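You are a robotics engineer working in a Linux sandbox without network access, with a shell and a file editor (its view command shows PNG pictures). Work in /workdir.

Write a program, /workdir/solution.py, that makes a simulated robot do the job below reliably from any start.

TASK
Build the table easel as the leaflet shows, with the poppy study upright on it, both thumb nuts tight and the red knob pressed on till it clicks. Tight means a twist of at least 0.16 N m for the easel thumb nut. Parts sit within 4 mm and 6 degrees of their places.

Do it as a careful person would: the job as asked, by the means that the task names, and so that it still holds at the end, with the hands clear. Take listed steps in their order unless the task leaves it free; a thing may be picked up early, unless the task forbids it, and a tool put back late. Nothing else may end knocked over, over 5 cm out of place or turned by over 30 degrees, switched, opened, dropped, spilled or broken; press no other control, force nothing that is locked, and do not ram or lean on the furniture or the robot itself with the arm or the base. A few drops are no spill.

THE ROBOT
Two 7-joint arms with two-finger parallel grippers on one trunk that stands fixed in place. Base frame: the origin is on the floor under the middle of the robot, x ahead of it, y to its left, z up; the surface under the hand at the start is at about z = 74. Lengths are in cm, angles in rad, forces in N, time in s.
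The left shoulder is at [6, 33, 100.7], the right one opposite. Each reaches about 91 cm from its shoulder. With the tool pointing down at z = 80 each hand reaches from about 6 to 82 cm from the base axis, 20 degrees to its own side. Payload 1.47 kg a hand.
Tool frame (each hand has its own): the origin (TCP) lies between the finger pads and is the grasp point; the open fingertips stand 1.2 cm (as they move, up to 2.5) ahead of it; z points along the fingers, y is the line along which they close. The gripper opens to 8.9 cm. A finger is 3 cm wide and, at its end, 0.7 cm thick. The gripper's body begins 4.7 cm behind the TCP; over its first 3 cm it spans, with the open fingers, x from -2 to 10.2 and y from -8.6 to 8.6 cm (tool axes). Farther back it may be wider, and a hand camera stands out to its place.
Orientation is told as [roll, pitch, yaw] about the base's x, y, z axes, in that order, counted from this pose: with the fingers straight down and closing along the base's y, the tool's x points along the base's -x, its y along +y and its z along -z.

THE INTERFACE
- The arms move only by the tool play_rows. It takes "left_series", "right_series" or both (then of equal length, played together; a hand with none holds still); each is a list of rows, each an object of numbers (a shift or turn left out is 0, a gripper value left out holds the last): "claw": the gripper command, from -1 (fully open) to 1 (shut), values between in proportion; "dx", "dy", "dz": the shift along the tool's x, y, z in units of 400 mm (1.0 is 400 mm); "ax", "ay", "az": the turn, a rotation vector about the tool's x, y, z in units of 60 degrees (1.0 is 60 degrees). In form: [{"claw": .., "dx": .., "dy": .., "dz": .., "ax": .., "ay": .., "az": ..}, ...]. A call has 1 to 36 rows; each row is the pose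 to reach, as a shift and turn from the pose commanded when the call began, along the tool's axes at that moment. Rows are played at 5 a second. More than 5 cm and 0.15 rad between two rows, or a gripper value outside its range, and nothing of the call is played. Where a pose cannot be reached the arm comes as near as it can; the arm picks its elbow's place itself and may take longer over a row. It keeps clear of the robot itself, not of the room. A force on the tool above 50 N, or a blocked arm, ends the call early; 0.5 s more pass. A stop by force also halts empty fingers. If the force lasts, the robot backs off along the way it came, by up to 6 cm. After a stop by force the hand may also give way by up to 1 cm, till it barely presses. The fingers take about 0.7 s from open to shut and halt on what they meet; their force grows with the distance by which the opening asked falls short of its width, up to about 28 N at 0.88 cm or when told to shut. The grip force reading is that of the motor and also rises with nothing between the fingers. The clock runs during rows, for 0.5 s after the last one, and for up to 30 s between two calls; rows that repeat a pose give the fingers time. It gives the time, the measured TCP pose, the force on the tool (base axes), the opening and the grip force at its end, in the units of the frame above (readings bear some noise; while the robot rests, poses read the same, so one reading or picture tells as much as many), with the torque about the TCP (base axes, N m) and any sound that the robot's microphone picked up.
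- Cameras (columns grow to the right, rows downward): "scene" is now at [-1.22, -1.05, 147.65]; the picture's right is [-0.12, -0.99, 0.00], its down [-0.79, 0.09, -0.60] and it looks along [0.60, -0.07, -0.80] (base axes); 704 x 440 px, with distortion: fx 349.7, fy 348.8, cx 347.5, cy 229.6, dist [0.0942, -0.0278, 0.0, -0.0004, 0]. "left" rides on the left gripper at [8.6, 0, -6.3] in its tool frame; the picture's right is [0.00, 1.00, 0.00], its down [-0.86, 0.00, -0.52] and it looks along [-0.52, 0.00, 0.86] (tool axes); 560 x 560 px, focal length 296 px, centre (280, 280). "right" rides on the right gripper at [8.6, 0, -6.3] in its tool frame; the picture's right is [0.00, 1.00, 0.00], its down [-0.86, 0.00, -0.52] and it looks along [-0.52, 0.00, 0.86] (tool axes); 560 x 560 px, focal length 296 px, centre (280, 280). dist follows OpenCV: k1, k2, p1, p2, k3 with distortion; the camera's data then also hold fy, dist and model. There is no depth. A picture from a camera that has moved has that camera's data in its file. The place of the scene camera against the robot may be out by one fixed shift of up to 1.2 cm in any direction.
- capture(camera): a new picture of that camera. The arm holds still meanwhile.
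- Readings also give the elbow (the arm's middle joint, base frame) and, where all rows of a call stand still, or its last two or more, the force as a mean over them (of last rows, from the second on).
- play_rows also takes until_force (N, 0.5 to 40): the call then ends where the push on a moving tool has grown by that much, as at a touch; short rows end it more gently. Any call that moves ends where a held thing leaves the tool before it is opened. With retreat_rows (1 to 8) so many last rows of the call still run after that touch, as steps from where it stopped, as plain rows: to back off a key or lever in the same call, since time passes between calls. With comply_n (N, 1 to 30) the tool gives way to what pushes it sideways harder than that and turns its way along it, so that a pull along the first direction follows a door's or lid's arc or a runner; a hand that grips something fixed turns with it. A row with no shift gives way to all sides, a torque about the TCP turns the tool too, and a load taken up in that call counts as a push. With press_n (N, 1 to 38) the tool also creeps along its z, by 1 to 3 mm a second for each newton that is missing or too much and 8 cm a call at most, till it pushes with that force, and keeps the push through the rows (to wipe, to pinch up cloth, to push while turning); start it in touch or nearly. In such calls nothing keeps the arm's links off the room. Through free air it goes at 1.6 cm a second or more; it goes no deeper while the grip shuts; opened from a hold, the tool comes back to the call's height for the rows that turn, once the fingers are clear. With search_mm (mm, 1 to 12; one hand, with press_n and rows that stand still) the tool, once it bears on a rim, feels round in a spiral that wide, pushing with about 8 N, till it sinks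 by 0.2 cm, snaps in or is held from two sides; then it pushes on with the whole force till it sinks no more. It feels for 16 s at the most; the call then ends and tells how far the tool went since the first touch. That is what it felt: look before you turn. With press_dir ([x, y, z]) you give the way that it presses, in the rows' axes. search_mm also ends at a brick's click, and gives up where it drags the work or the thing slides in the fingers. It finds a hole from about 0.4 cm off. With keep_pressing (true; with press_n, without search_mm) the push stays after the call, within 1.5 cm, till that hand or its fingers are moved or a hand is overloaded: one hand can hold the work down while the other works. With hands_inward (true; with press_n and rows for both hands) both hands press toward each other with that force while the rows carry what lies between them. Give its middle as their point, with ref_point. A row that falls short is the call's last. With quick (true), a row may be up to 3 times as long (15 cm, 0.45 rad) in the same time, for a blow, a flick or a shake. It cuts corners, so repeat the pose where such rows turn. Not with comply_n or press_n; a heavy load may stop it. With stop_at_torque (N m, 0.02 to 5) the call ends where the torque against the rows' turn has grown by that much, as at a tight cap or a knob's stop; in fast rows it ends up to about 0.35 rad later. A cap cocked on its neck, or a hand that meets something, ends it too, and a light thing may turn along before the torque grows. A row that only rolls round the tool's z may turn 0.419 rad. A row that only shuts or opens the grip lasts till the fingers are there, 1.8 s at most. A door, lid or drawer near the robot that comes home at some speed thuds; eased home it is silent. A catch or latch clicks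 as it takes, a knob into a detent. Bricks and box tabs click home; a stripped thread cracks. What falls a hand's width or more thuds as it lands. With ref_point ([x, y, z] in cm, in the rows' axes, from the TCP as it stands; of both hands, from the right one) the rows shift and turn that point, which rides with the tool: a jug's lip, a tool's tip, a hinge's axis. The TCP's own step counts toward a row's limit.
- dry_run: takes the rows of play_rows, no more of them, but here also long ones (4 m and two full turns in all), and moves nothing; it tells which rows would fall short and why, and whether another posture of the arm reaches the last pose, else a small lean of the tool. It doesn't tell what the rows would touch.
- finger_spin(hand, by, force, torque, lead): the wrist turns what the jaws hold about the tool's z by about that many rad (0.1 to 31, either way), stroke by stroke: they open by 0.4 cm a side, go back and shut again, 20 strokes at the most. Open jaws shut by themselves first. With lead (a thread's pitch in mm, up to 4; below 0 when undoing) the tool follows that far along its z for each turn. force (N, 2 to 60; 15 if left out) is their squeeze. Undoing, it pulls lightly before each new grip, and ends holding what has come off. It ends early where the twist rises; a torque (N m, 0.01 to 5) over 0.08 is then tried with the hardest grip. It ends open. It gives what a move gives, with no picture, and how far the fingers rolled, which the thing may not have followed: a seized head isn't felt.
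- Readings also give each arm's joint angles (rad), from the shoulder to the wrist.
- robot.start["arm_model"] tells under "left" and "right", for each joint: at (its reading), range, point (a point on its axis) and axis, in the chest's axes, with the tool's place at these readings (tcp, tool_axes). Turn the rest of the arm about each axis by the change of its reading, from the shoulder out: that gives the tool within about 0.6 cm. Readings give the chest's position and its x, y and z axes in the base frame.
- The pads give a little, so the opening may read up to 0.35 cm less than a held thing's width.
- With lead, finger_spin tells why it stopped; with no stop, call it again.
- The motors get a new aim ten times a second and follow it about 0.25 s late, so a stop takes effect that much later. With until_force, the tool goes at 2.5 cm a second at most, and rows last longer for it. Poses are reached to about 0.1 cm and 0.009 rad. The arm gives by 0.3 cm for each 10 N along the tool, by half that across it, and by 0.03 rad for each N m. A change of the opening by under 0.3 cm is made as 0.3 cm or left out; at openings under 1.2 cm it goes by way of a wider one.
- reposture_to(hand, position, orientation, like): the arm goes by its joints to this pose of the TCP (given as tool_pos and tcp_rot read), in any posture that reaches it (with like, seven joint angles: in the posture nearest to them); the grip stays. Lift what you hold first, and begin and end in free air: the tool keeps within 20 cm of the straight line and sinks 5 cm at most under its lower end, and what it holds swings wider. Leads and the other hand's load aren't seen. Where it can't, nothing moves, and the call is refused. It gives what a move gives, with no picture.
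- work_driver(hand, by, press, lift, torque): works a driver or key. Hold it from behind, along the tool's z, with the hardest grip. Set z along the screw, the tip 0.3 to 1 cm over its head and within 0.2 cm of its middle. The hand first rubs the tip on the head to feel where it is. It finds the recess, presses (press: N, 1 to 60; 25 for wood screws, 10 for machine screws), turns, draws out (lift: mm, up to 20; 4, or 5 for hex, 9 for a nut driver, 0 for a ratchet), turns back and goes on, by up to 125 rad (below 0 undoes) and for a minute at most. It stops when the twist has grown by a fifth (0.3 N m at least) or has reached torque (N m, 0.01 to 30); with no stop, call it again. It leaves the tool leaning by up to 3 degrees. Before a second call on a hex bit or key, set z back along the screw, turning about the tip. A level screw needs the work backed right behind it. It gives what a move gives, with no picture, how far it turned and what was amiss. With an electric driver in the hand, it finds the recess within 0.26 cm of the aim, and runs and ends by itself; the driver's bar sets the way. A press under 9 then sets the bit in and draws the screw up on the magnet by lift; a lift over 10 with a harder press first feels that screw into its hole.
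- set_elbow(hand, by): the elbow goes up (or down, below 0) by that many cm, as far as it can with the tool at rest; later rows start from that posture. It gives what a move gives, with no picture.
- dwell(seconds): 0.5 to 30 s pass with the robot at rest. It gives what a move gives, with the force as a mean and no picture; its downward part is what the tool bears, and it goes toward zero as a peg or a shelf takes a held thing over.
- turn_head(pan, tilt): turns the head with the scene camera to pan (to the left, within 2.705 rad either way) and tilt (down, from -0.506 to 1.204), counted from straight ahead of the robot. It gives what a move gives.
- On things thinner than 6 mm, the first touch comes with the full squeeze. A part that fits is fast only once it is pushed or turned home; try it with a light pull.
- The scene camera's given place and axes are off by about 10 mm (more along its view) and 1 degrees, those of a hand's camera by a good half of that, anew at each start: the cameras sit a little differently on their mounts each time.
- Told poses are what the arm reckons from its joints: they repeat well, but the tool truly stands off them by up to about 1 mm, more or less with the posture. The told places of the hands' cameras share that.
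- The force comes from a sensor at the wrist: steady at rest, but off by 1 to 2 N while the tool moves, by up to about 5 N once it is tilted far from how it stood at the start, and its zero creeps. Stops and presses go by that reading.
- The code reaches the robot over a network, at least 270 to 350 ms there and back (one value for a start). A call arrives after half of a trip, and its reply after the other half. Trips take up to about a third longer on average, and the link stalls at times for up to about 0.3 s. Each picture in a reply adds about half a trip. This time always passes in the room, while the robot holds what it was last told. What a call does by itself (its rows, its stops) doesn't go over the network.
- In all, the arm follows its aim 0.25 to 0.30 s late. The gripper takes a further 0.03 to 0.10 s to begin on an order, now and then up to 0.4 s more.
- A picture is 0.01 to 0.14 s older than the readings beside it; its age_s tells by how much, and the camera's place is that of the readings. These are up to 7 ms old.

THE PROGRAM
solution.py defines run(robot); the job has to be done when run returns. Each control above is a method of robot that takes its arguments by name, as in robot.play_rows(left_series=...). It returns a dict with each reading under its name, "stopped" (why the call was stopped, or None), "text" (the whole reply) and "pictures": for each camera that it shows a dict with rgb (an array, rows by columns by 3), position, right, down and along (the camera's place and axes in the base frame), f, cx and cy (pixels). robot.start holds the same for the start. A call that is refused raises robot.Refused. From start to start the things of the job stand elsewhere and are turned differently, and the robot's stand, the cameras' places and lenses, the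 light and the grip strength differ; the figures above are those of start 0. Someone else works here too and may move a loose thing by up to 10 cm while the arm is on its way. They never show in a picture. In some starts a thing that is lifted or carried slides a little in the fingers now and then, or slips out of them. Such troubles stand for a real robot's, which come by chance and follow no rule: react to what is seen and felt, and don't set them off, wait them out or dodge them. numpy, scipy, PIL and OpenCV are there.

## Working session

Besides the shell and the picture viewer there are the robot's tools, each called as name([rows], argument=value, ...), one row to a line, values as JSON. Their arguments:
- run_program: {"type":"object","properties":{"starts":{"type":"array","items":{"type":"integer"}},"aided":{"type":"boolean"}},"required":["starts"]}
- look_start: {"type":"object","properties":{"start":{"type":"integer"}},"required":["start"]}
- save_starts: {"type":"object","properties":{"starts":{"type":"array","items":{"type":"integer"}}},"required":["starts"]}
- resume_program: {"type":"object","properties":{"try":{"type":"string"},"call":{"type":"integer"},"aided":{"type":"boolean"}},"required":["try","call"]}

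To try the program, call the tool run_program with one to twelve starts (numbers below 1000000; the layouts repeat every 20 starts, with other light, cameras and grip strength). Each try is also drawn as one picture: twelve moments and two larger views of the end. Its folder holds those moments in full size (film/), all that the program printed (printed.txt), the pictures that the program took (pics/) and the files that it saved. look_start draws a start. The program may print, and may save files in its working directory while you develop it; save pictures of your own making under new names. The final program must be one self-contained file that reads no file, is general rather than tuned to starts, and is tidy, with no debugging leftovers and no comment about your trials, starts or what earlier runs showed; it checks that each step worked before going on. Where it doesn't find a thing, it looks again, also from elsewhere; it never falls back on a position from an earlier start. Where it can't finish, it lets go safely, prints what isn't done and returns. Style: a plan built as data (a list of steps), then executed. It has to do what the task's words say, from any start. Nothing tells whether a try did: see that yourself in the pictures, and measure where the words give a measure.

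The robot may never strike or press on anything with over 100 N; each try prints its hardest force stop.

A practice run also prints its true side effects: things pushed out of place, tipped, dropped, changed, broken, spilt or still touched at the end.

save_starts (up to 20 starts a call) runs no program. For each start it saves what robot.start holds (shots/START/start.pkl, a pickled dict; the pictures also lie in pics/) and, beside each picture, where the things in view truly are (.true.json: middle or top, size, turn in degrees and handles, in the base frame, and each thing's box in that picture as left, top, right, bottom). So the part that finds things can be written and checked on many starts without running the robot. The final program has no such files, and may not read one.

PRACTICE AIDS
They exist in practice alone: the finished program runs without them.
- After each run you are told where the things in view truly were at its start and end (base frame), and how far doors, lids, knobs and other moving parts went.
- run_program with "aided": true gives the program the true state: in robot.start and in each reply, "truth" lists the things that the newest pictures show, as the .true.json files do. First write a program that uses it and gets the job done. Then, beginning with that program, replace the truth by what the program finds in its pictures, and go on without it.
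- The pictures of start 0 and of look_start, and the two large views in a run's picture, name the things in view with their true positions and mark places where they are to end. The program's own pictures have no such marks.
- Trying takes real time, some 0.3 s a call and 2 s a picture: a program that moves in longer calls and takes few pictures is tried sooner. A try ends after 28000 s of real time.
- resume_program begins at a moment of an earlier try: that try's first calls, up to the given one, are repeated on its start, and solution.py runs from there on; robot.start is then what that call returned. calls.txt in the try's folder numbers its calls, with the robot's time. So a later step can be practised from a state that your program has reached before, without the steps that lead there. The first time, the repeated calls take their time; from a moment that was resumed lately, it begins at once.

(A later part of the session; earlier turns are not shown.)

run_program(starts=[0,1,2,3,4,5,6,7,8,9,14,16], aided=true)

```text
start 0: the program ran to its end; ended at 53 s after 21 calls; force stops 0; side effects: none; picture: runs/006_start0/film.png
truly, at the start (base frame, cm): easel base middle [67.9, -10.3, 75.4], turned -70.0 degrees; easel upright middle [48.0, 31.8, 74.8], turned -68.0 degrees; easel brace middle [69.8, 6.6, 76.4], turned -80.0 degrees; shelf pin middle [43.4, -16.7, 76.0], turned -101.0 degrees; steel washer middle [41.9, -24.1, 75.6], turned -101.0 degrees; easel upright middle [61.0, 23.1, 74.8], turned -82.0 degrees; easel brace middle [76.5, 6.1, 76.4], turned -105.0 degrees; shelf pin middle [42.6, -20.4, 76.0], turned -101.0 degrees; steel washer middle [41.1, -27.9, 75.6], turned -101.0 degrees; easel ledge middle [51.7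, 2.7, 75.1], turned -88.0 degrees; easel mast middle [61.3, 17.9, 74.5], turned -92.0 degrees; easel cross rail middle [36.8, 6.4, 74.6], turned 89.0 degrees; poppy study board middle [60.6, -36.2, 81.5], turned -66.0 degrees; top clamp middle [82.8, 20.5, 74.9], turned 176.0 degrees; small water pot middle [61.3, -51.4, 76.5], turned 131.0 degrees; brush beaker middle [51.1, -14.1, 77.1], turned 107.0 degrees
truly, at the end (base frame, cm): easel base middle [67.9, -10.3, 75.4], turned -70.0 degrees; easel upright middle [48.0, 31.8, 74.8], turned -68.0 degrees; easel brace middle [69.8, 6.6, 76.4], turned -80.0 degrees; shelf pin middle [43.4, -16.7, 76.0], turned -101.0 degrees; steel washer middle [41.9, -24.1, 75.6], turned -101.0 degrees; easel upright middle [61.0, 23.1, 74.8], turned -82.0 degrees; easel brace middle [76.5, 6.1, 76.4], turned -105.0 degrees; shelf pin middle [42.6, -20.4, 76.0], turned -101.0 degrees; steel washer middle [41.1, -27.9, 75.6], turned -101.0 degrees; easel ledge middle [51.7, 2.7, 75.1], turned -88.0 degrees; easel mast middle [61.3, 17.9, 74.5], turned -92.0 degrees; easel cross rail middle [36.8, 6.4, 74.6], turned 89.0 degrees; poppy study board middle [60.6, -36.2, 81.5], turned -66.0 degrees; top clamp middle [82.8, 20.5, 74.9], turned 176.0 degrees; small water pot middle [61.3, -51.4, 76.5], turned 131.0 degrees; brush beaker middle [51.1, -14.1, 77.1], turned 107.0 degrees
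/workdir/runs/006_start0 True ['.link', 'solution.py', 'printed.txt', 'pics', 'log.pkl']
left 1.3 [ 0.59 -0.18 -0.12  1.89  0.09  1.65 -2.66] [ 0.541 -0.182 -0.072  1.892  0.105  1.651 -2.672] [-0.005  0.01   0.053  0.005  0.     0.   ] [-0.0713  0.0899 -0.1284 -0.001   0.0009 -0.0007]
left 8.5 [ 0.7   0.07 -0.    1.63 -0.19  1.61  2.28] [ 0.506  0.066  0.202  1.634 -0.204  1.606  2.29 ] [-0.039 -0.01   0.024 -0.002 -0.001  0.   ] [ 0.1085  0.0947 -0.0583 -0.0005  0.0009  0.0011]
left 12.0 [ 0.42 -0.16  0.    2.14 -0.34  0.69  0.64] [ 0.389 -0.162  0.033  2.136 -0.328  0.691  0.625] [ 0.021  0.01  -0.063 -0.003 -0.001  0.001] [ 0.0568 -0.0811  0.0544 -0.0004 -0.0008 -0.0012]
left 14.6 [ 0.81  0.52 -0.05  1.56 -0.53  0.72  1.1 ] [ 0.806  0.52  -0.054  1.562 -0.532  0.723  1.112] [-0.067  0.06   0.024  0.002  0.001 -0.003] [ 1.312e-01 -9.660e-02 -5.870e-02 -1.200e-03  7.000e-04 -1.000e-04]
left 19.5 [ 0.39  0.41 -0.01  1.53  0.    1.2  -1.76] [ 0.372  0.408  0.016  1.531 -0.005  1.203 -1.756] [-0.01   0.015 -0.02   0.002  0.     0.002] [-0.1083 -0.0403 -0.1106  0.0002  0.0011  0.0004]
right 33.1 [ 1.12 -0.51 -0.79  2.01 -0.25  1.74 -2.72] [ 1.077 -0.496 -0.766  2.009 -0.239  1.737 -2.735] [ 0.002 -0.01   0.024  0.001  0.     0.004] [-0.0358 -0.0243  0.0042 -0.0002 -0.0007  0.0007]
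right 40.0 [ 0.4  -0.23 -0.    1.96 -0.23  1.51  1.99] [ 0.41  -0.225 -0.016  1.958 -0.23   1.508  1.995] [-0.022  0.03  -0.003 -0.002 -0.004  0.002] [-0.0038 -0.0231 -0.0082  0.0002  0.0019  0.0003]
right 43.8 [ 0.13 -0.3  -0.06  2.29 -0.1   0.61  0.14] [ 0.14  -0.302 -0.065  2.29  -0.093  0.613  0.133] [ 0.05  -0.01  -0.034  0.004 -0.001 -0.   ] [-0.0256 -0.012   0.0477 -0.0022  0.0008  0.0015]
right 46.3 [ 0.43  0.14 -0.    2.13 -0.55  0.42  0.88] [ 0.37   0.145  0.059  2.126 -0.567  0.431  0.894] [ 0.    -0.03   0.029 -0.002 -0.001 -0.003] [-0.0044  0.0182  0.0142  0.      0.0009  0.0013]
right 51.8 [ 0.24  0.21  0.02  1.75 -0.    1.18 -2.49] [ 0.22   0.213  0.038  1.747 -0.014  1.18  -2.48 ] [-0.018  0.037  0.02   0.004 -0.004  0.   ] [-0.0328 -0.0047  0.0324 -0.0004  0.0008  0.0002]
wall 140.60290551185608 51.8

start 1: the program ran to its end; ended at 68 s after 33 calls; force stops 0; side effects: none; picture: runs/006_start1/film.png
truly, at the start (base frame, cm): easel base middle [53.1, -20.8, 75.4], turned 93.0 degrees; easel upright middle [36.5, 20.7, 74.8], turned -110.0 degrees; easel brace middle [46.4, -4.9, 76.4], turned -59.0 degrees; shelf pin middle [32.7, -28.1, 76.0], turned -88.0 degrees; steel washer middle [32.9, -35.7, 75.6], turned -88.0 degrees; easel upright middle [40.1, 13.3, 74.8], turned -94.0 degrees; easel brace middle [64.0, -1.1, 76.4], turned -103.0 degrees; shelf pin middle [32.8, -31.9, 76.0], turned -88.0 degrees; steel washer middle [33.0, -39.5, 75.6], turned -88.0 degrees; easel ledge middle [38.5, -11.6, 75.1], turned -98.0 degrees; easel mast middle [44.0, 6.8, 74.5], turned -92.0 degrees; easel cross rail middle [28.9, -6.0, 74.6], turned -82.0 degrees; poppy study board middle [62.3, -45.3, 81.5], turned -66.0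 degrees; top clamp middle [62.8, 7.4, 74.9], turned -36.0 degrees; small water pot middle [50.2, -39.4, 76.5], turned -55.0 degrees; brush beaker middle [39.7, -57.4, 77.1], turned -173.0 degrees
truly, at the end (base frame, cm): easel base middle [53.1, -20.8, 75.4], turned 93.0 degrees; easel upright middle [36.5, 20.7, 74.8], turned -110.0 degrees; easel brace middle [46.4, -4.9, 76.4], turned -59.0 degrees; shelf pin middle [32.7, -28.1, 76.0], turned -88.0 degrees; steel washer middle [32.9, -35.7, 75.6], turned -88.0 degrees; easel upright middle [40.1, 13.3, 74.8], turned -94.0 degrees; easel brace middle [64.0, -1.1, 76.4], turned -103.0 degrees; shelf pin middle [32.8, -31.9, 76.0], turned -88.0 degrees; steel washer middle [33.0, -39.5, 75.6], turned -88.0 degrees; easel ledge middle [38.5, -11.6, 75.1], turned -98.0 degrees; easel mast middle [44.0, 6.8, 74.5], turned -92.0 degrees; easel cross rail middle [28.9, -6.0, 74.6], turned -82.0 degrees; poppy study board middle [62.3, -45.3, 81.5], turned -66.0 degrees; top clamp middle [62.8, 7.4, 74.9], turned -36.0 degrees; small water pot middle [50.2, -39.4, 76.5], turned -55.0 degrees; brush beaker middle [39.7, -57.4, 77.1], turned -173.0 degrees
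re': [40.1, 13.3, 74.8], 'size': [1.6, 1.6, 19.7], 'yaw': -94.0, 'tilt': 90, 'foot_top_z': [74.0, 75.6]}, {'name': 'easel brace', 'centre': [64.0, -1.1, 76.4], 'size': [1.0, 4.0, 4.8], 'yaw': -103.0, 'tilt': 0, 'foot_top_z': [74.0, 78.8]}, {'name': 'shelf pin', 'centre': [32.8, -31.9, 76.0], 'size': [0.8, 5.2, 0.8], 'yaw': -88.0, 'tilt': 0, 'foot_top_z': [75.6, 76.4]}, {'name': 'steel washer', 'centre': [33.0, -39.5, 75.6], 'size': [2.0, 2.0, 0.3], 'yaw': -88.0, 'tilt': 0, 'foot_top_z': [75.5, 75.8]}, {'name': 'easel ledge', 'centre': [38.5, -11.6, 75.1], 'size': [20.0, 5.1, 2.2], 'yaw': -98.0, 'tilt': 0, 'foot_top_z': [74.0, 76.2]}, {'name': 'easel mast', 'centre': [44.0, 6.8, 74.5], 'size': [2.0, 1.0, 24.4], 'yaw': -92.0, 'tilt': 90, 'foot_top_z': [74.0, 75.0]}, {'name': 'easel cross rail', 'centre': [28.9, -6.0, 74.6], 'size': [18.4, 2.4, 1.2], 'yaw': -82.0, 'tilt': 0, 'foot_top_z': [74.0, 75.2]}, {'name': 'poppy study board', 'centre': [62.3, -45.3, 81.5], 'size': [12.4, 0.5, 13.8], 'yaw': -66.0, 'tilt': 0, 'foot_top_z': [74.6, 88.4]}, {'name': 'top clamp', 'centre': [62.8, 7.4, 74.9], 'size': [5.2, 3.7, 1.8], 'yaw': -36.0, 'tilt': 0, 'foot_top_z': [74.0, 75.8]}, {'name': 'small water pot', 'centre': [50.2, -39.4, 76.5], 'size': [4.4, 4.4, 5.0], 'yaw': -55.0, 'tilt': 0, 'foot_top_z': [74.0, 79.0]}, {'name': 'brush beaker', 'centre': [39.7, -57.4, 77.1], 'size': [3.6, 3.6, 6.2], 'yaw': -173.0, 'tilt': 0, 'foot_top_z': [74.0, 80.2]}], 'pictures': {}}
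right 46.5 [ 1.12 -0.51 -0.79  2.01 -0.25  1.74 -2.72] [ 1.086 -0.497 -0.771  2.009 -0.241  1.74  -2.735] [0.019 0.02  0.039 0.    0.001 0.   ] [-0.0017 -0.0098  0.0402 -0.0004  0.0022  0.0003]
right 53.4 [ 0.4  -0.23 -0.    1.96 -0.23  1.51  1.99] [ 0.431 -0.222 -0.033  1.955 -0.237  1.513  2.   ] [-0.007 -0.01  -0.02  -0.003  0.001  0.002] [-0.0084  0.0438  0.0048 -0.0014  0.0004 -0.0009]
right 57.1 [ 0.13 -0.3  -0.06  2.29 -0.1   0.61  0.14] [ 0.14  -0.3   -0.065  2.288 -0.096  0.614  0.136] [ 0.036 -0.02   0.028  0.002 -0.003  0.   ] [-0.0535  0.0075  0.0003 -0.0004 -0.0011  0.0001]
right 62.2 [-0.85 -0.29  1.13  2.23 -2.95 -0.52 -2.95] [-0.831 -0.278  1.119  2.227 -2.99  -0.517 -2.915] [ 0.031  0.01  -0.022 -0.     0.002  0.   ] [-0.0443  0.0146  0.0235  0.0002 -0.      0.0003]
right 67.4 [ 0.23 -0.34 -0.14  2.35 -0.05  1.13 -2.62] [ 0.236 -0.342 -0.145  2.353 -0.054  1.126 -2.615] [ 0.017 -0.011  0.02   0.    -0.002  0.003] [-0.035  -0.0275  0.0429  0.001   0.0012  0.0001]
wall 175.45529174804688 67.4

start 2: the program ran to its end; ended at 51 s after 21 calls; force stops 0; side effects: none; picture: runs/006_start2/film.png
truly, at the start (base frame, cm): easel base middle [60.9, -11.0, 75.4], turned -75.0 degrees; easel upright middle [57.6, 29.9, 74.8], turned -90.0 degrees; easel brace middle [45.7, 6.0, 76.4], turned -65.0 degrees; shelf pin middle [41.0, -24.3, 76.0], turned -98.0 degrees; steel washer middle [39.9, -31.8, 75.6], turned -98.0 degrees; easel upright middle [50.7, 23.2, 74.8], turned -109.0 degrees; easel brace middle [64.1, 4.7, 76.4], turned -101.0 degrees; shelf pin middle [40.4, -28.1, 76.0], turned -98.0 degrees; steel washer middle [39.4, -35.6, 75.6], turned -98.0 degrees; easel ledge middle [43.4, -7.4, 75.1], turned -82.0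 degrees; easel mast middle [48.6, 12.0, 74.5], turned -80.0 degrees; easel cross rail middle [34.2, -8.3, 74.6], turned 98.0 degrees; poppy study board middle [60.0, -34.1, 81.5], turned -89.0 degrees; top clamp middle [70.1, 11.1, 74.9], turned -112.0 degrees; small water pot middle [48.3, -30.3, 76.5], turned 3.0 degrees; brush beaker middle [40.2, -47.3, 77.1], turned 128.0 degrees
truly, at the end (base frame, cm): easel base middle [60.9, -11.0, 75.4], turned -75.0 degrees; easel upright middle [57.6, 29.9, 74.8], turned -90.0 degrees; easel brace middle [45.7, 6.0, 76.4], turned -65.0 degrees; shelf pin middle [41.0, -24.3, 76.0], turned -98.0 degrees; steel washer middle [39.9, -31.8, 75.6], turned -98.0 degrees; easel upright middle [50.7, 23.2, 74.8], turned -109.0 degrees; easel brace middle [64.1, 4.7, 76.4], turned -101.0 degrees; shelf pin middle [40.4, -28.1, 76.0], turned -98.0 degrees; steel washer middle [39.4, -35.6, 75.6], turned -98.0 degrees; easel ledge middle [43.4, -7.4, 75.1], turned -82.0 degrees; easel mast middle [48.6, 12.0, 74.5], turned -80.0 degrees; easel cross rail middle [34.2, -8.3, 74.6], turned 98.0 degrees; poppy study board middle [60.0, -34.1, 81.5], turned -89.0 degrees; top clamp middle [70.1, 11.1, 74.9], turned -112.0 degrees; small water pot middle [48.3, -30.3, 76.5], turned 3.0 degrees; brush beaker middle [40.2, -47.3, 77.1], turned 128.0 degrees
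/workdir/runs/006_start2 True ['.link', 'solution.py', 'printed.txt', 'pics', 'log.pkl']
left 1.4 [ 0.59 -0.18 -0.12  1.89  0.09  1.65 -2.66] [ 0.572 -0.182 -0.101  1.892  0.099  1.649 -2.67 ] [-0.019  0.08  -0.013  0.007 -0.002  0.002] [ 0.0304 -0.1118 -0.0495 -0.0037  0.0015 -0.0015]
left 8.4 [ 0.7   0.07 -0.    1.63 -0.19  1.61  2.28] [ 0.531  0.061  0.176  1.639 -0.201  1.6    2.285] [ 0.053 -0.02   0.027 -0.005 -0.002  0.002] [-1.232e-01  1.590e-02 -1.399e-01  1.000e-03  1.000e-04 -2.000e-04]
left 11.8 [ 0.42 -0.16  0.    2.14 -0.34  0.69  0.64] [ 0.412 -0.159  0.014  2.133 -0.339  0.696  0.639] [ 0.    -0.04   0.029  0.004 -0.003 -0.003] [ 0.0161  0.1102 -0.0334 -0.0003  0.0002 -0.0007]
left 14.0 [ 0.89  0.38 -0.04  1.76 -0.6   0.72  1.26] [ 0.874  0.382 -0.024  1.754 -0.613  0.73   1.264] [-0.014  0.02   0.033  0.005 -0.003 -0.001] [ 5.370e-02  1.101e-01 -6.940e-02 -3.100e-03  2.600e-03  1.000e-04]
left 19.0 [ 0.47  0.2  -0.03  1.82  0.01  1.12 -1.7 ] [ 0.389  0.197  0.063  1.827 -0.016  1.115 -1.684] [-0.048 -0.008  0.01   0.002 -0.002  0.   ] [ 8.490e-02 -4.800e-02 -1.056e-01 -1.000e-04  2.000e-04 -1.300e-03]
right 32.2 [ 1.11 -0.51 -0.79  2.01 -0.25  1.74 -2.72] [ 1.079 -0.496 -0.766  2.009 -0.239  1.738 -2.737] [-0.024 -0.03   0.007 -0.    -0.001  0.002] [-0.0424  0.0283 -0.007   0.0001  0.0004 -0.0003]
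right 39.1 [ 0.4  -0.23 -0.    1.96 -0.23  1.51  1.99] [ 0.4   -0.222 -0.005  1.957 -0.232  1.51   1.99 ] [ 0.012 -0.04   0.026 -0.003  0.001 -0.002] [ 0.0088  0.0058  0.0067 -0.      0.     -0.0006]
right 42.8 [ 0.13 -0.3  -0.06  2.29 -0.1   0.61  0.14] [ 0.15  -0.305 -0.077  2.292 -0.098  0.613  0.134] [-0.019  0.1   -0.017  0.003 -0.001  0.   ] [-0.019  -0.0764  0.0076 -0.0032  0.0013 -0.0016]
right 45.3 [ 0.49 -0.06 -0.01  2.36 -0.62  0.42  1.  ] [ 0.417 -0.058  0.056  2.36  -0.628  0.415  0.998] [ 0.031 -0.06  -0.022 -0.002  0.004 -0.003] [-0.0884  0.051   0.018   0.0017 -0.      0.0009]
right 50.7 [ 0.27 -0.02  0.    2.03 -0.    1.13 -2.47] [ 0.379 -0.021 -0.103  2.037  0.     1.122 -2.464] [ 0.009 -0.029 -0.01  -0.003 -0.002  0.003] [-0.0033  0.0063  0.0278 -0.0008  0.0006  0.0004]
wall 135.0619547367096 50.7

start 3: the program ran to its end; ended at 65 s after 31 calls; force stops 0; side effects: none; picture: runs/006_start3/film.png
truly, at the start (base frame, cm): easel base middle [56.3, -15.9, 75.4], turned 10.0 degrees; easel upright middle [42.9, 26.2, 74.8], turned -96.0 degrees; easel brace middle [55.1, 1.0, 76.4], turned -77.0 degrees; shelf pin middle [32.3, -19.0, 76.0], turned -76.0 degrees; steel washer middle [34.1, -26.4, 75.6], turned -76.0 degrees; easel upright middle [45.2, 18.6, 74.8], turned -101.0 degrees; easel brace middle [65.7, 3.7, 76.4], turned -103.0 degrees; shelf pin middle [33.2, -22.7, 76.0], turned -76.0 degrees; steel washer middle [34.9, -30.1, 75.6], turned -76.0 degrees; easel ledge middle [36.9, -4.1, 75.1], turned -95.0 degrees; easel mast middle [49.9, 11.6, 74.5], turned -82.0 degrees; easel cross rail middle [28.5, -2.1, 74.6], turned -94.0 degrees; poppy study board middle [54.8, -37.5, 81.5], turned -90.0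 degrees; top clamp middle [72.3, 18.3, 74.9], turned 42.0 degrees; small water pot middle [65.4, -31.7, 76.5], turned -65.0 degrees; brush beaker middle [34.2, -44.2, 77.1], turned 109.0 degrees
truly, at the end (base frame, cm): easel base middle [56.3, -15.9, 75.4], turned 10.0 degrees; easel upright middle [42.9, 26.2, 74.8], turned -96.0 degrees; easel brace middle [55.1, 1.0, 76.4], turned -77.0 degrees; shelf pin middle [32.3, -19.0, 76.0], turned -76.0 degrees; steel washer middle [34.1, -26.4, 75.6], turned -76.0 degrees; easel upright middle [45.2, 18.6, 74.8], turned -101.0 degrees; easel brace middle [65.7, 3.7, 76.4], turned -103.0 degrees; shelf pin middle [33.2, -22.7, 76.0], turned -76.0 degrees; steel washer middle [34.9, -30.1, 75.6], turned -76.0 degrees; easel ledge middle [36.9, -4.1, 75.1], turned -95.0 degrees; easel mast middle [49.9, 11.6, 74.5], turned -82.0 degrees; easel cross rail middle [28.5, -2.1, 74.6], turned -94.0 degrees; poppy study board middle [54.8, -37.5, 81.5], turned -90.0 degrees; top clamp middle [72.3, 18.3, 74.9], turned 42.0 degrees; small water pot middle [65.4, -31.7, 76.5], turned -65.0 degrees; brush beaker middle [34.2, -44.2, 77.1], turned 109.0 degrees
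sher', 'centre': [34.1, -26.4, 75.6], 'size': [2.0, 2.0, 0.3], 'yaw': -76.0, 'tilt': 0, 'foot_top_z': [75.5, 75.8]}, {'name': 'easel upright', 'centre': [45.2, 18.6, 74.8], 'size': [1.6, 1.6, 19.7], 'yaw': -101.0, 'tilt': 90, 'foot_top_z': [74.0, 75.6]}, {'name': 'easel brace', 'centre': [65.7, 3.7, 76.4], 'size': [1.0, 4.0, 4.8], 'yaw': -103.0, 'tilt': 0, 'foot_top_z': [74.0, 78.8]}, {'name': 'shelf pin', 'centre': [33.2, -22.7, 76.0], 'size': [0.8, 5.2, 0.8], 'yaw': -76.0, 'tilt': 0, 'foot_top_z': [75.6, 76.4]}, {'name': 'steel washer', 'centre': [34.9, -30.1, 75.6], 'size': [2.0, 2.0, 0.3], 'yaw': -76.0, 'tilt': 0, 'foot_top_z': [75.5, 75.8]}, {'name': 'easel ledge', 'centre': [36.9, -4.1, 75.1], 'size': [20.0, 5.1, 2.2], 'yaw': -95.0, 'tilt': 0, 'foot_top_z': [74.0, 76.2]}, {'name': 'easel mast', 'centre': [49.9, 11.6, 74.5], 'size': [2.0, 1.0, 24.4], 'yaw': -82.0, 'tilt': 90, 'foot_top_z': [74.0, 75.0]}, {'name': 'easel cross rail', 'centre': [28.5, -2.1, 74.6], 'size': [18.4, 2.4, 1.2], 'yaw': -94.0, 'tilt': 0, 'foot_top_z': [74.0, 75.2]}, {'name': 'poppy study board', 'centre': [54.8, -37.5, 81.5], 'size': [12.4, 0.5, 13.8], 'yaw': -90.0, 'tilt': 0, 'foot_top_z': [74.6, 88.4]}, {'name': 'top clamp', 'centre': [72.3, 18.3, 74.9], 'size': [5.2, 3.7, 1.8], 'yaw': 42.0, 'tilt': 0, 'foot_top_z': [74.0, 75.8]}, {'name': 'small water pot', 'centre': [65.4, -31.7, 76.5], 'size': [4.4, 4.4, 5.0], 'yaw': -65.0, 'tilt': 0, 'foot_top_z': [74.0, 79.0]}, {'name': 'brush beaker', 'centre': [34.2, -44.2, 77.1], 'size': [3.6, 3.6, 6.2], 'yaw': 109.0, 'tilt': 0, 'foot_top_z': [74.0, 80.2]}], 'pictures': {}}
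right 49.3 [ 1.12 -0.51 -0.79  2.01 -0.25  1.74 -2.72] [ 1.08  -0.497 -0.766  2.009 -0.241  1.738 -2.74 ] [ 0.029 -0.03  -0.     0.001  0.    -0.004] [-0.0017  0.0246  0.0078  0.0019 -0.0014  0.0001]
right 56.3 [ 0.4  -0.23 -0.    1.96 -0.23  1.51  1.99] [ 0.422 -0.225 -0.024  1.962 -0.236  1.508  2.   ] [-0.029  0.03   0.067 -0.003 -0.     0.003] [ 0.0163  0.0164 -0.0091  0.0038  0.0014 -0.0054]
right 60.0 [ 0.13 -0.3  -0.06  2.29 -0.1   0.61  0.14] [ 0.134 -0.3   -0.059  2.286 -0.096  0.62   0.134] [ 0.053  0.01  -0.02  -0.001 -0.005 -0.001] [-0.0573  0.0039  0.0108  0.0004  0.0011 -0.002 ]
no ik [ 48.17463146 -15.9         94.16515712]
right 64.8 [ 0.2  -0.2  -0.01  2.23 -0.    1.12 -2.55] [ 0.227 -0.204 -0.033  2.231 -0.009  1.115 -2.546] [ 0.011  0.003  0.06   0.002 -0.    -0.002] [-0.013  -0.0245 -0.0214  0.     -0.0013 -0.001 ]
wall 157.77973246574402 64.8

start 4: the program ran to its end; ended at 55 s after 21 calls; force stops 0; side effects: none; picture: runs/006_start4/film.png
truly, at the start (base frame, cm): easel base middle [71.3, -14.5, 75.4], turned -91.0 degrees; easel upright middle [59.1, 26.8, 74.8], turned -86.0 degrees; easel brace middle [60.2, 6.4, 76.4], turned -90.0 degrees; shelf pin middle [57.5, -21.2, 76.0], turned -97.0 degrees; steel washer middle [56.6, -28.8, 75.6], turned -97.0 degrees; easel upright middle [53.8, 20.1, 74.8], turned -103.0 degrees; easel brace middle [70.2, 8.3, 76.4], turned -88.0 degrees; shelf pin middle [57.1, -25.0, 76.0], turned -97.0 degrees; steel washer middle [56.2, -32.5, 75.6], turned -97.0 degrees; easel ledge middle [57.0, -7.0, 75.1], turned -85.0 degrees; easel mast middle [61.9, 13.0, 74.5], turned -86.0 degrees; easel cross rail middle [47.2, -1.2, 74.6], turned -81.0 degrees; poppy study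 board middle [74.5, -36.1, 81.5], turned -99.0 degrees; top clamp middle [86.0, 16.4, 74.9], turned 169.0 degrees; small water pot middle [65.1, -55.3, 76.5], turned -170.0 degrees; brush beaker middle [52.4, -39.8, 77.1], turned -9.0 degrees
truly, at the end (base frame, cm): easel base middle [71.3, -14.5, 75.4], turned -91.0 degrees; easel upright middle [59.1, 26.8, 74.8], turned -86.0 degrees; easel brace middle [60.2, 6.4, 76.4], turned -90.0 degrees; shelf pin middle [57.5, -21.2, 76.0], turned -97.0 degrees; steel washer middle [56.6, -28.8, 75.6], turned -97.0 degrees; easel upright middle [53.8, 20.1, 74.8], turned -103.0 degrees; easel brace middle [70.2, 8.3, 76.4], turned -88.0 degrees; shelf pin middle [57.1, -25.0, 76.0], turned -97.0 degrees; steel washer middle [56.2, -32.5, 75.6], turned -97.0 degrees; easel ledge middle [57.0, -7.0, 75.1], turned -85.0 degrees; easel mast middle [61.9, 13.0, 74.5], turned -86.0 degrees; easel cross rail middle [47.2, -1.2, 74.6], turned -81.0 degrees; poppy study board middle [74.5, -36.1, 81.5], turned -99.0 degrees; top clamp middle [86.0, 16.4, 74.9], turned 169.0 degrees; small water pot middle [65.1, -55.3, 76.5], turned -170.0 degrees; brush beaker middle [52.4, -39.8, 77.1], turned -9.0 degrees
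/workdir/runs/006_start4 True ['.link', 'solution.py', 'printed.txt', 'pics', 'log.pkl']
left 2.1 [ 0.58 -0.18 -0.11  1.89  0.1   1.65 -2.67] [ 0.564 -0.175 -0.089  1.885  0.096  1.655 -2.663] [-0.029 -0.09  -0.015 -0.003 -0.001 -0.002] [ 0.1156 -0.0645 -0.0599 -0.0019  0.0005  0.0011]
left 10.1 [ 0.7   0.07 -0.    1.63 -0.19  1.61  2.28] [ 0.524  0.07   0.183  1.63  -0.201  1.613  2.288] [-0.01  -0.06   0.031  0.003  0.004  0.   ] [ 0.0019 -0.1036 -0.0797  0.0006 -0.0003  0.0011]
left 13.6 [ 0.42 -0.16  0.    2.14 -0.34  0.69  0.64] [ 0.407 -0.162  0.019  2.136 -0.339  0.693  0.634] [ 0.007  0.02  -0.06   0.001  0.     0.003] [-1.036e-01  2.680e-02 -1.268e-01  1.000e-04  1.000e-04 -1.000e-04]
left 17.0 [ 0.84  0.73 -0.09  1.23 -0.43  0.83  1.02] [ 0.84   0.724 -0.091  1.243 -0.438  0.824  1.026] [-0.007 -0.08   0.002  0.     0.002 -0.   ] [-5.06e-02 -2.78e-02 -1.30e-01  1.00e-04  5.00e-04  2.20e-03]
left 22.5 [ 0.43  0.6  -0.01  1.23  0.01  1.31 -1.72] [ 0.421  0.604  0.009  1.23  -0.005  1.306 -1.717] [ 0.016 -0.037  0.03   0.     0.     0.003] [ 0.0881  0.053  -0.0709 -0.0004 -0.0001  0.0014]
right 35.9 [ 1.12 -0.51 -0.79  2.01 -0.25  1.74 -2.72] [ 1.087 -0.501 -0.773  2.007 -0.243  1.738 -2.735] [-0.06  -0.02  -0.054 -0.004 -0.002 -0.001] [ 0.035  -0.0101  0.0408 -0.0005  0.0011  0.0017]
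right 42.8 [ 0.4  -0.22 -0.    1.96 -0.23  1.51  1.99] [ 0.422 -0.227 -0.028  1.963 -0.236  1.503  1.995] [ 0.024 -0.05   0.019  0.002 -0.004  0.002] [-0.0156  0.0418  0.0167  0.0003 -0.      0.0001]
right 46.5 [ 0.13 -0.3  -0.06  2.29 -0.1   0.61  0.14] [ 0.133 -0.305 -0.058  2.293 -0.096  0.609  0.136] [-0.006  0.03  -0.056 -0.001  0.002  0.001] [-0.0582 -0.0225  0.0174  0.0005  0.0005  0.0027]
right 48.8 [ 0.33  0.19  0.    2.09 -0.46  0.39  0.72] [ 0.325  0.187  0.005  2.087 -0.475  0.387  0.73 ] [-0.046  0.     0.048 -0.003  0.002 -0.   ] [-0.0016  0.0085 -0.0028  0.0003  0.0013  0.0023]
right 54.1 [ 0.14  0.3   0.02  1.63 -0.01  1.21 -2.57] [ 0.12   0.297  0.051  1.635 -0.017  1.208 -2.564] [-0.015 -0.008  0.05   0.    -0.003  0.001] [ 0.0137  0.0046  0.0076 -0.0014  0.0016  0.0025]
wall 132.7894036769867 54.1

start 5: the program ran to its end; ended at 62 s after 31 calls; force stops 0; side effects: none; picture: runs/006_start5/film.png
truly, at the start (base frame, cm): easel base middle [51.8, -8.9, 75.4], turned -65.0 degrees; easel upright middle [41.7, 33.2, 74.8], turned -77.0 degrees; easel brace middle [42.3, 8.8, 76.4], turned -92.0 degrees; shelf pin middle [29.9, -15.1, 76.0], turned -86.0 degrees; steel washer middle [30.4, -22.7, 75.6], turned -86.0 degrees; easel upright middle [34.0, 25.6, 74.8], turned -104.0 degrees; easel brace middle [59.5, 8.3, 76.4], turned -115.0 degrees; shelf pin middle [30.2, -18.9, 76.0], turned -86.0 degrees; steel washer middle [30.7, -26.5, 75.6], turned -86.0 degrees; easel ledge middle [34.5, 5.3, 75.1], turned -92.0 degrees; easel mast middle [39.0, 19.4, 74.5], turned -91.0 degrees; easel cross rail middle [25.9, 2.4, 74.6], turned -84.0 degrees; poppy study board middle [48.1, -33.4, 81.5], turned -122.0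 degrees; top clamp middle [59.6, 31.0, 74.9], turned -50.0 degrees; small water pot middle [27.4, -38.2, 76.5], turned -22.0 degrees; brush beaker middle [21.0, -22.0, 77.1], turned -47.0 degrees
truly, at the end (base frame, cm): easel base middle [51.8, -8.9, 75.4], turned -65.0 degrees; easel upright middle [41.7, 33.2, 74.8], turned -77.0 degrees; easel brace middle [42.3, 8.8, 76.4], turned -92.0 degrees; shelf pin middle [29.9, -15.1, 76.0], turned -86.0 degrees; steel washer middle [30.4, -22.7, 75.6], turned -86.0 degrees; easel upright middle [34.0, 25.6, 74.8], turned -104.0 degrees; easel brace middle [59.5, 8.3, 76.4], turned -115.0 degrees; shelf pin middle [30.2, -18.9, 76.0], turned -86.0 degrees; steel washer middle [30.7, -26.5, 75.6], turned -86.0 degrees; easel ledge middle [34.5, 5.3, 75.1], turned -92.0 degrees; easel mast middle [39.0, 19.4, 74.5], turned -91.0 degrees; easel cross rail middle [25.9, 2.4, 74.6], turned -84.0 degrees; poppy study board middle [48.1, -33.4, 81.5], turned -122.0 degrees; top clamp middle [59.6, 31.0, 74.9], turned -50.0 degrees; small water pot middle [27.4, -38.2, 76.5], turned -22.0 degrees; brush beaker middle [21.0, -22.0, 77.1], turned -47.0 degrees
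 washer', 'centre': [30.4, -22.7, 75.6], 'size': [2.0, 2.0, 0.3], 'yaw': -86.0, 'tilt': 0, 'foot_top_z': [75.5, 75.8]}, {'name': 'easel upright', 'centre': [34.0, 25.6, 74.8], 'size': [1.6, 1.6, 19.7], 'yaw': -104.0, 'tilt': 90, 'foot_top_z': [74.0, 75.6]}, {'name': 'easel brace', 'centre': [59.5, 8.3, 76.4], 'size': [1.0, 4.0, 4.8], 'yaw': -115.0, 'tilt': 0, 'foot_top_z': [74.0, 78.8]}, {'name': 'shelf pin', 'centre': [30.2, -18.9, 76.0], 'size': [0.8, 5.2, 0.8], 'yaw': -86.0, 'tilt': 0, 'foot_top_z': [75.6, 76.4]}, {'name': 'steel washer', 'centre': [30.7, -26.5, 75.6], 'size': [2.0, 2.0, 0.3], 'yaw': -86.0, 'tilt': 0, 'foot_top_z': [75.5, 75.8]}, {'name': 'easel ledge', 'centre': [34.5, 5.3, 75.1], 'size': [20.0, 5.1, 2.2], 'yaw': -92.0, 'tilt': 0, 'foot_top_z': [74.0, 76.2]}, {'name': 'easel mast', 'centre': [39.0, 19.4, 74.5], 'size': [2.0, 1.0, 24.4], 'yaw': -91.0, 'tilt': 90, 'foot_top_z': [74.0, 75.0]}, {'name': 'easel cross rail', 'centre': [25.9, 2.4, 74.6], 'size': [18.4, 2.4, 1.2], 'yaw': -84.0, 'tilt': 0, 'foot_top_z': [74.0, 75.2]}, {'name': 'poppy study board', 'centre': [48.1, -33.4, 81.5], 'size': [12.4, 0.5, 13.8], 'yaw': -122.0, 'tilt': 0, 'foot_top_z': [74.6, 88.4]}, {'name': 'top clamp', 'centre': [59.6, 31.0, 74.9], 'size': [5.2, 3.7, 1.8], 'yaw': -50.0, 'tilt': 0, 'foot_top_z': [74.0, 75.8]}, {'name': 'small water pot', 'centre': [27.4, -38.2, 76.5], 'size': [4.4, 4.4, 5.0], 'yaw': -22.0, 'tilt': 0, 'foot_top_z': [74.0, 79.0]}, {'name': 'brush beaker', 'centre': [21.0, -22.0, 77.1], 'size': [3.6, 3.6, 6.2], 'yaw': -47.0, 'tilt': 0, 'foot_top_z': [74.0, 80.2]}], 'pictures': {}}
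right 46.1 [ 1.11 -0.51 -0.79  2.01 -0.25  1.74 -2.72] [ 1.072 -0.494 -0.763  2.011 -0.237  1.737 -2.74 ] [ 0.015 -0.03   0.017 -0.    -0.     0.002] [-0.0214  0.0008  0.0286  0.0009 -0.0007 -0.0012]
right 52.9 [ 0.4  -0.23 -0.    1.96 -0.23  1.51  1.99] [ 0.398 -0.225 -0.007  1.96  -0.229  1.504  1.984] [ 0.01  -0.03  -0.005  0.001 -0.004 -0.005] [ 0.01    0.0113  0.0042  0.0002  0.0002 -0.0008]
right 56.5 [ 0.13 -0.3  -0.06  2.29 -0.1   0.61  0.14] [ 0.133 -0.302 -0.058  2.292 -0.099  0.613  0.14 ] [-0.033  0.01   0.045 -0.004 -0.001  0.   ] [ 0.0075  0.0057  0.0083  0.0018  0.0006 -0.0016]
no ik [43.67463146 -8.9        94.16515712]
right 60.9 [ 0.41 -0.28 -0.01  2.3  -0.    1.12 -2.35] [ 0.45  -0.286 -0.056  2.307 -0.016  1.117 -2.335] [ 0.004 -0.016 -0.01  -0.004 -0.002  0.001] [-0.0454  0.0218  0.0113  0.0008  0.001  -0.0001]
wall 152.49537682533264 60.9

start 6: the program ran to its end; ended at 53 s after 21 calls; force stops 0; side effects: none; picture: runs/006_start6/film.png
truly, at the start (base frame, cm): easel base middle [62.0, -4.9, 75.4], turned -77.0 degrees; easel upright middle [47.6, 28.9, 74.8], turned -93.0 degrees; easel brace middle [61.7, 15.0, 76.4], turned -107.0 degrees; shelf pin middle [39.9, -16.3, 76.0], turned -66.0 degrees; steel washer middle [43.1, -23.2, 75.6], turned -66.0 degrees; easel upright middle [47.5, 24.3, 74.8], turned -91.0 degrees; easel brace middle [61.5, 10.8, 76.4], turned -88.0 degrees; shelf pin middle [41.5, -19.7, 76.0], turned -66.0 degrees; steel washer middle [44.6, -26.7, 75.6], turned -66.0 degrees; easel ledge middle [44.1, 4.1, 75.1], turned -85.0 degrees; easel mast middle [45.7, 17.4, 74.5], turned -92.0 degrees; easel cross rail middle [35.3, 0.9, 74.6], turned -91.0 degrees; poppy study board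 middle [59.5, -28.0, 81.5], turned -89.0 degrees; top clamp middle [61.5, 26.5, 74.9], turned 76.0 degrees; small water pot middle [61.9, -45.8, 76.5], turned -111.0 degrees; brush beaker middle [49.7, -48.0, 77.1], turned 25.0 degrees
truly, at the end (base frame, cm): easel base middle [62.0, -4.9, 75.4], turned -77.0 degrees; easel upright middle [47.6, 28.9, 74.8], turned -93.0 degrees; easel brace middle [61.7, 15.0, 76.4], turned -107.0 degrees; shelf pin middle [39.9, -16.3, 76.0], turned -66.0 degrees; steel washer middle [43.1, -23.2, 75.6], turned -66.0 degrees; easel upright middle [47.5, 24.3, 74.8], turned -91.0 degrees; easel brace middle [61.5, 10.8, 76.4], turned -88.0 degrees; shelf pin middle [41.5, -19.7, 76.0], turned -66.0 degrees; steel washer middle [44.6, -26.7, 75.6], turned -66.0 degrees; easel ledge middle [44.1, 4.1, 75.1], turned -85.0 degrees; easel mast middle [45.7, 17.4, 74.5], turned -92.0 degrees; easel cross rail middle [35.3, 0.9, 74.6], turned -91.0 degrees; poppy study board middle [59.5, -28.0, 81.5], turned -89.0 degrees; top clamp middle [61.5, 26.5, 74.9], turned 76.0 degrees; small water pot middle [61.9, -45.8, 76.5], turned -111.0 degrees; brush beaker middle [49.7, -48.0, 77.1], turned 25.0 degrees
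/workdir/runs/006_start6 True ['.link', 'solution.py', 'printed.txt', 'pics', 'log.pkl']
left 1.4 [ 0.58 -0.18 -0.11  1.89  0.1   1.65 -2.67] [ 0.571 -0.187 -0.094  1.895  0.096  1.646 -2.662] [ 0.056 -0.01  -0.024  0.002 -0.009 -0.002] [ 0.0137 -0.0403 -0.0773  0.0008  0.0082  0.0018]
left 8.4 [ 0.7   0.07 -0.    1.63 -0.19  1.6   2.28] [ 0.527  0.068  0.18   1.628 -0.201  1.611  2.286] [-0.007  0.    -0.02   0.002  0.001  0.001] [-0.0342 -0.09   -0.0918 -0.0011 -0.0007  0.0019]
left 11.7 [ 0.42 -0.16  0.    2.14 -0.34  0.69  0.64] [ 0.41  -0.162  0.014  2.136 -0.333  0.691  0.63 ] [ 0.016 -0.08   0.004 -0.002 -0.001  0.   ] [-0.0432  0.0483 -0.105  -0.0014  0.0004 -0.001 ]
left 14.7 [ 0.76  0.26 -0.    1.93 -0.64  0.63  1.22] [ 0.737  0.26   0.016  1.932 -0.641  0.635  1.218] [ 0.035 -0.1   -0.066 -0.001 -0.003 -0.005] [-0.0409  0.0232 -0.0991 -0.0018  0.0009  0.0007]
left 20.3 [ 0.31  0.16  0.02  1.88 -0.    1.11 -1.81] [ 0.234  0.157  0.101  1.88  -0.016  1.107 -1.796] [-0.018 -0.015  0.     0.     0.002 -0.005] [ 0.0754  0.0716 -0.0907  0.0011  0.0002  0.0014]
right 33.7 [ 1.11 -0.51 -0.79  2.01 -0.25  1.74 -2.72] [ 1.094 -0.499 -0.778  2.005 -0.243  1.742 -2.735] [-0.051 -0.03  -0.051 -0.001  0.003  0.   ] [ 0.0392  0.0462  0.0271 -0.0003 -0.0002  0.0014]
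right 40.5 [ 0.4  -0.23 -0.    1.96 -0.23  1.51  1.99] [ 0.417 -0.227 -0.021  1.962 -0.236  1.506  1.997] [ 0.027  0.02   0.01  -0.001 -0.     0.004] [ 0.0213 -0.0102  0.0416  0.0005  0.0011  0.0001]
right 44.1 [ 0.13 -0.3  -0.06  2.29 -0.1   0.61  0.14] [ 0.133 -0.304 -0.058  2.292 -0.099  0.614  0.136] [-0.027  0.03  -0.022 -0.002 -0.001 -0.003] [-0.0265  0.0186 -0.003  -0.0022  0.0001  0.0017]
right 46.8 [ 0.59  0.07 -0.01  2.2  -0.65  0.49  1.1 ] [ 0.475  0.073  0.112  2.194 -0.654  0.499  1.107] [ 0.004 -0.01  -0.015  0.002 -0.002 -0.   ] [ 0.0089 -0.0181 -0.0054 -0.0024  0.001   0.0014]
right 52.2 [ 0.38  0.08  0.01  1.92 -0.    1.14 -2.35] [ 0.209  0.084  0.185  1.913 -0.019  1.147 -2.34 ] [-0.024 -0.004  0.01   0.002 -0.002  0.   ] [ 0.019  -0.0287 -0.0295  0.0008 -0.0003  0.0013]
wall 141.7762131690979 52.2

start 7: the program ran to its end; ended at 64 s after 33 calls; force stops 0; side effects: none; picture: runs/006_start7/film.png
truly, at the start (base frame, cm): easel base middle [59.3, -10.6, 75.4], turned -97.0 degrees; easel upright middle [54.2, 28.1, 74.8], turned -63.0 degrees; easel brace middle [54.4, 4.3, 76.4], turned -103.0 degrees; shelf pin middle [45.0, -18.2, 76.0], turned -94.0 degrees; steel washer middle [44.5, -25.7, 75.6], turned -94.0 degrees; easel upright middle [43.5, 17.6, 74.8], turned -94.0 degrees; easel brace middle [69.7, 8.3, 76.4], turned -106.0 degrees; shelf pin middle [44.7, -21.9, 76.0], turned -94.0 degrees; steel washer middle [44.2, -29.5, 75.6], turned -94.0 degrees; easel ledge middle [42.0, -1.2, 75.1], turned -85.0 degrees; easel mast middle [51.6, 12.1, 74.5], turned -93.0 degrees; easel cross rail middle [34.1, -3.0, 74.6], turned -87.0 degrees; poppy study board middle [62.2, -36.7, 81.5], turned -98.0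 degrees; top clamp middle [83.8, 4.7, 74.9], turned -104.0 degrees; small water pot middle [46.6, -36.9, 76.5], turned -31.0 degrees; brush beaker middle [44.7, -46.3, 77.1], turned -44.0 degrees
truly, at the end (base frame, cm): easel base middle [59.3, -10.6, 75.4], turned -97.0 degrees; easel upright middle [54.2, 28.1, 74.8], turned -63.0 degrees; easel brace middle [54.4, 4.3, 76.4], turned -103.0 degrees; shelf pin middle [45.0, -18.2, 76.0], turned -94.0 degrees; steel washer middle [44.5, -25.7, 75.6], turned -94.0 degrees; easel upright middle [43.5, 17.6, 74.8], turned -94.0 degrees; easel brace middle [69.7, 8.3, 76.4], turned -106.0 degrees; shelf pin middle [44.7, -21.9, 76.0], turned -94.0 degrees; steel washer middle [44.2, -29.5, 75.6], turned -94.0 degrees; easel ledge middle [42.0, -1.2, 75.1], turned -85.0 degrees; easel mast middle [51.6, 12.1, 74.5], turned -93.0 degrees; easel cross rail middle [34.1, -3.0, 74.6], turned -87.0 degrees; poppy study board middle [62.2, -36.7, 81.5], turned -98.0 degrees; top clamp middle [83.8, 4.7, 74.9], turned -104.0 degrees; small water pot middle [46.6, -36.9, 76.5], turned -31.0 degrees; brush beaker middle [44.7, -46.3, 77.1], turned -44.0 degrees
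[43.5, 17.6, 74.8], 'size': [1.6, 1.6, 19.7], 'yaw': -94.0, 'tilt': 90, 'foot_top_z': [74.0, 75.6]}, {'name': 'easel brace', 'centre': [69.7, 8.3, 76.4], 'size': [1.0, 4.0, 4.8], 'yaw': -106.0, 'tilt': 0, 'foot_top_z': [74.0, 78.8]}, {'name': 'shelf pin', 'centre': [44.7, -21.9, 76.0], 'size': [0.8, 5.2, 0.8], 'yaw': -94.0, 'tilt': 0, 'foot_top_z': [75.6, 76.4]}, {'name': 'steel washer', 'centre': [44.2, -29.5, 75.6], 'size': [2.0, 2.0, 0.3], 'yaw': -94.0, 'tilt': 0, 'foot_top_z': [75.5, 75.8]}, {'name': 'easel ledge', 'centre': [42.0, -1.2, 75.1], 'size': [20.0, 5.1, 2.2], 'yaw': -85.0, 'tilt': 0, 'foot_top_z': [74.0, 76.2]}, {'name': 'easel mast', 'centre': [51.6, 12.1, 74.5], 'size': [2.0, 1.0, 24.4], 'yaw': -93.0, 'tilt': 90, 'foot_top_z': [74.0, 75.0]}, {'name': 'easel cross rail', 'centre': [34.1, -3.0, 74.6], 'size': [18.4, 2.4, 1.2], 'yaw': -87.0, 'tilt': 0, 'foot_top_z': [74.0, 75.2]}, {'name': 'poppy study board', 'centre': [62.2, -36.7, 81.5], 'size': [12.4, 0.5, 13.8], 'yaw': -98.0, 'tilt': 0, 'foot_top_z': [74.6, 88.4]}, {'name': 'top clamp', 'centre': [83.8, 4.7, 74.9], 'size': [5.2, 3.7, 1.8], 'yaw': -104.0, 'tilt': 0, 'foot_top_z': [74.0, 75.8]}, {'name': 'small water pot', 'centre': [46.6, -36.9, 76.5], 'size': [4.4, 4.4, 5.0], 'yaw': -31.0, 'tilt': 0, 'foot_top_z': [74.0, 79.0]}, {'name': 'brush beaker', 'centre': [44.7, -46.3, 77.1], 'size': [3.6, 3.6, 6.2], 'yaw': -44.0, 'tilt': 0, 'foot_top_z': [74.0, 80.2]}], 'pictures': {}}
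right 45.0 [ 1.12 -0.51 -0.79  2.01 -0.25  1.74 -2.72] [ 1.096 -0.499 -0.778  2.005 -0.243  1.744 -2.73 ] [-0.022 -0.01  -0.003  0.001  0.003  0.003] [ 0.0027  0.0307  0.0244 -0.0013 -0.0022  0.0017]
right 51.9 [ 0.4  -0.22 -0.    1.96 -0.23  1.51  1.99] [ 0.401 -0.225 -0.003  1.962 -0.234  1.506  1.995] [-0.039  0.04  -0.017  0.002  0.003 -0.   ] [-0.0386  0.0055  0.0196  0.001   0.0001  0.0008]
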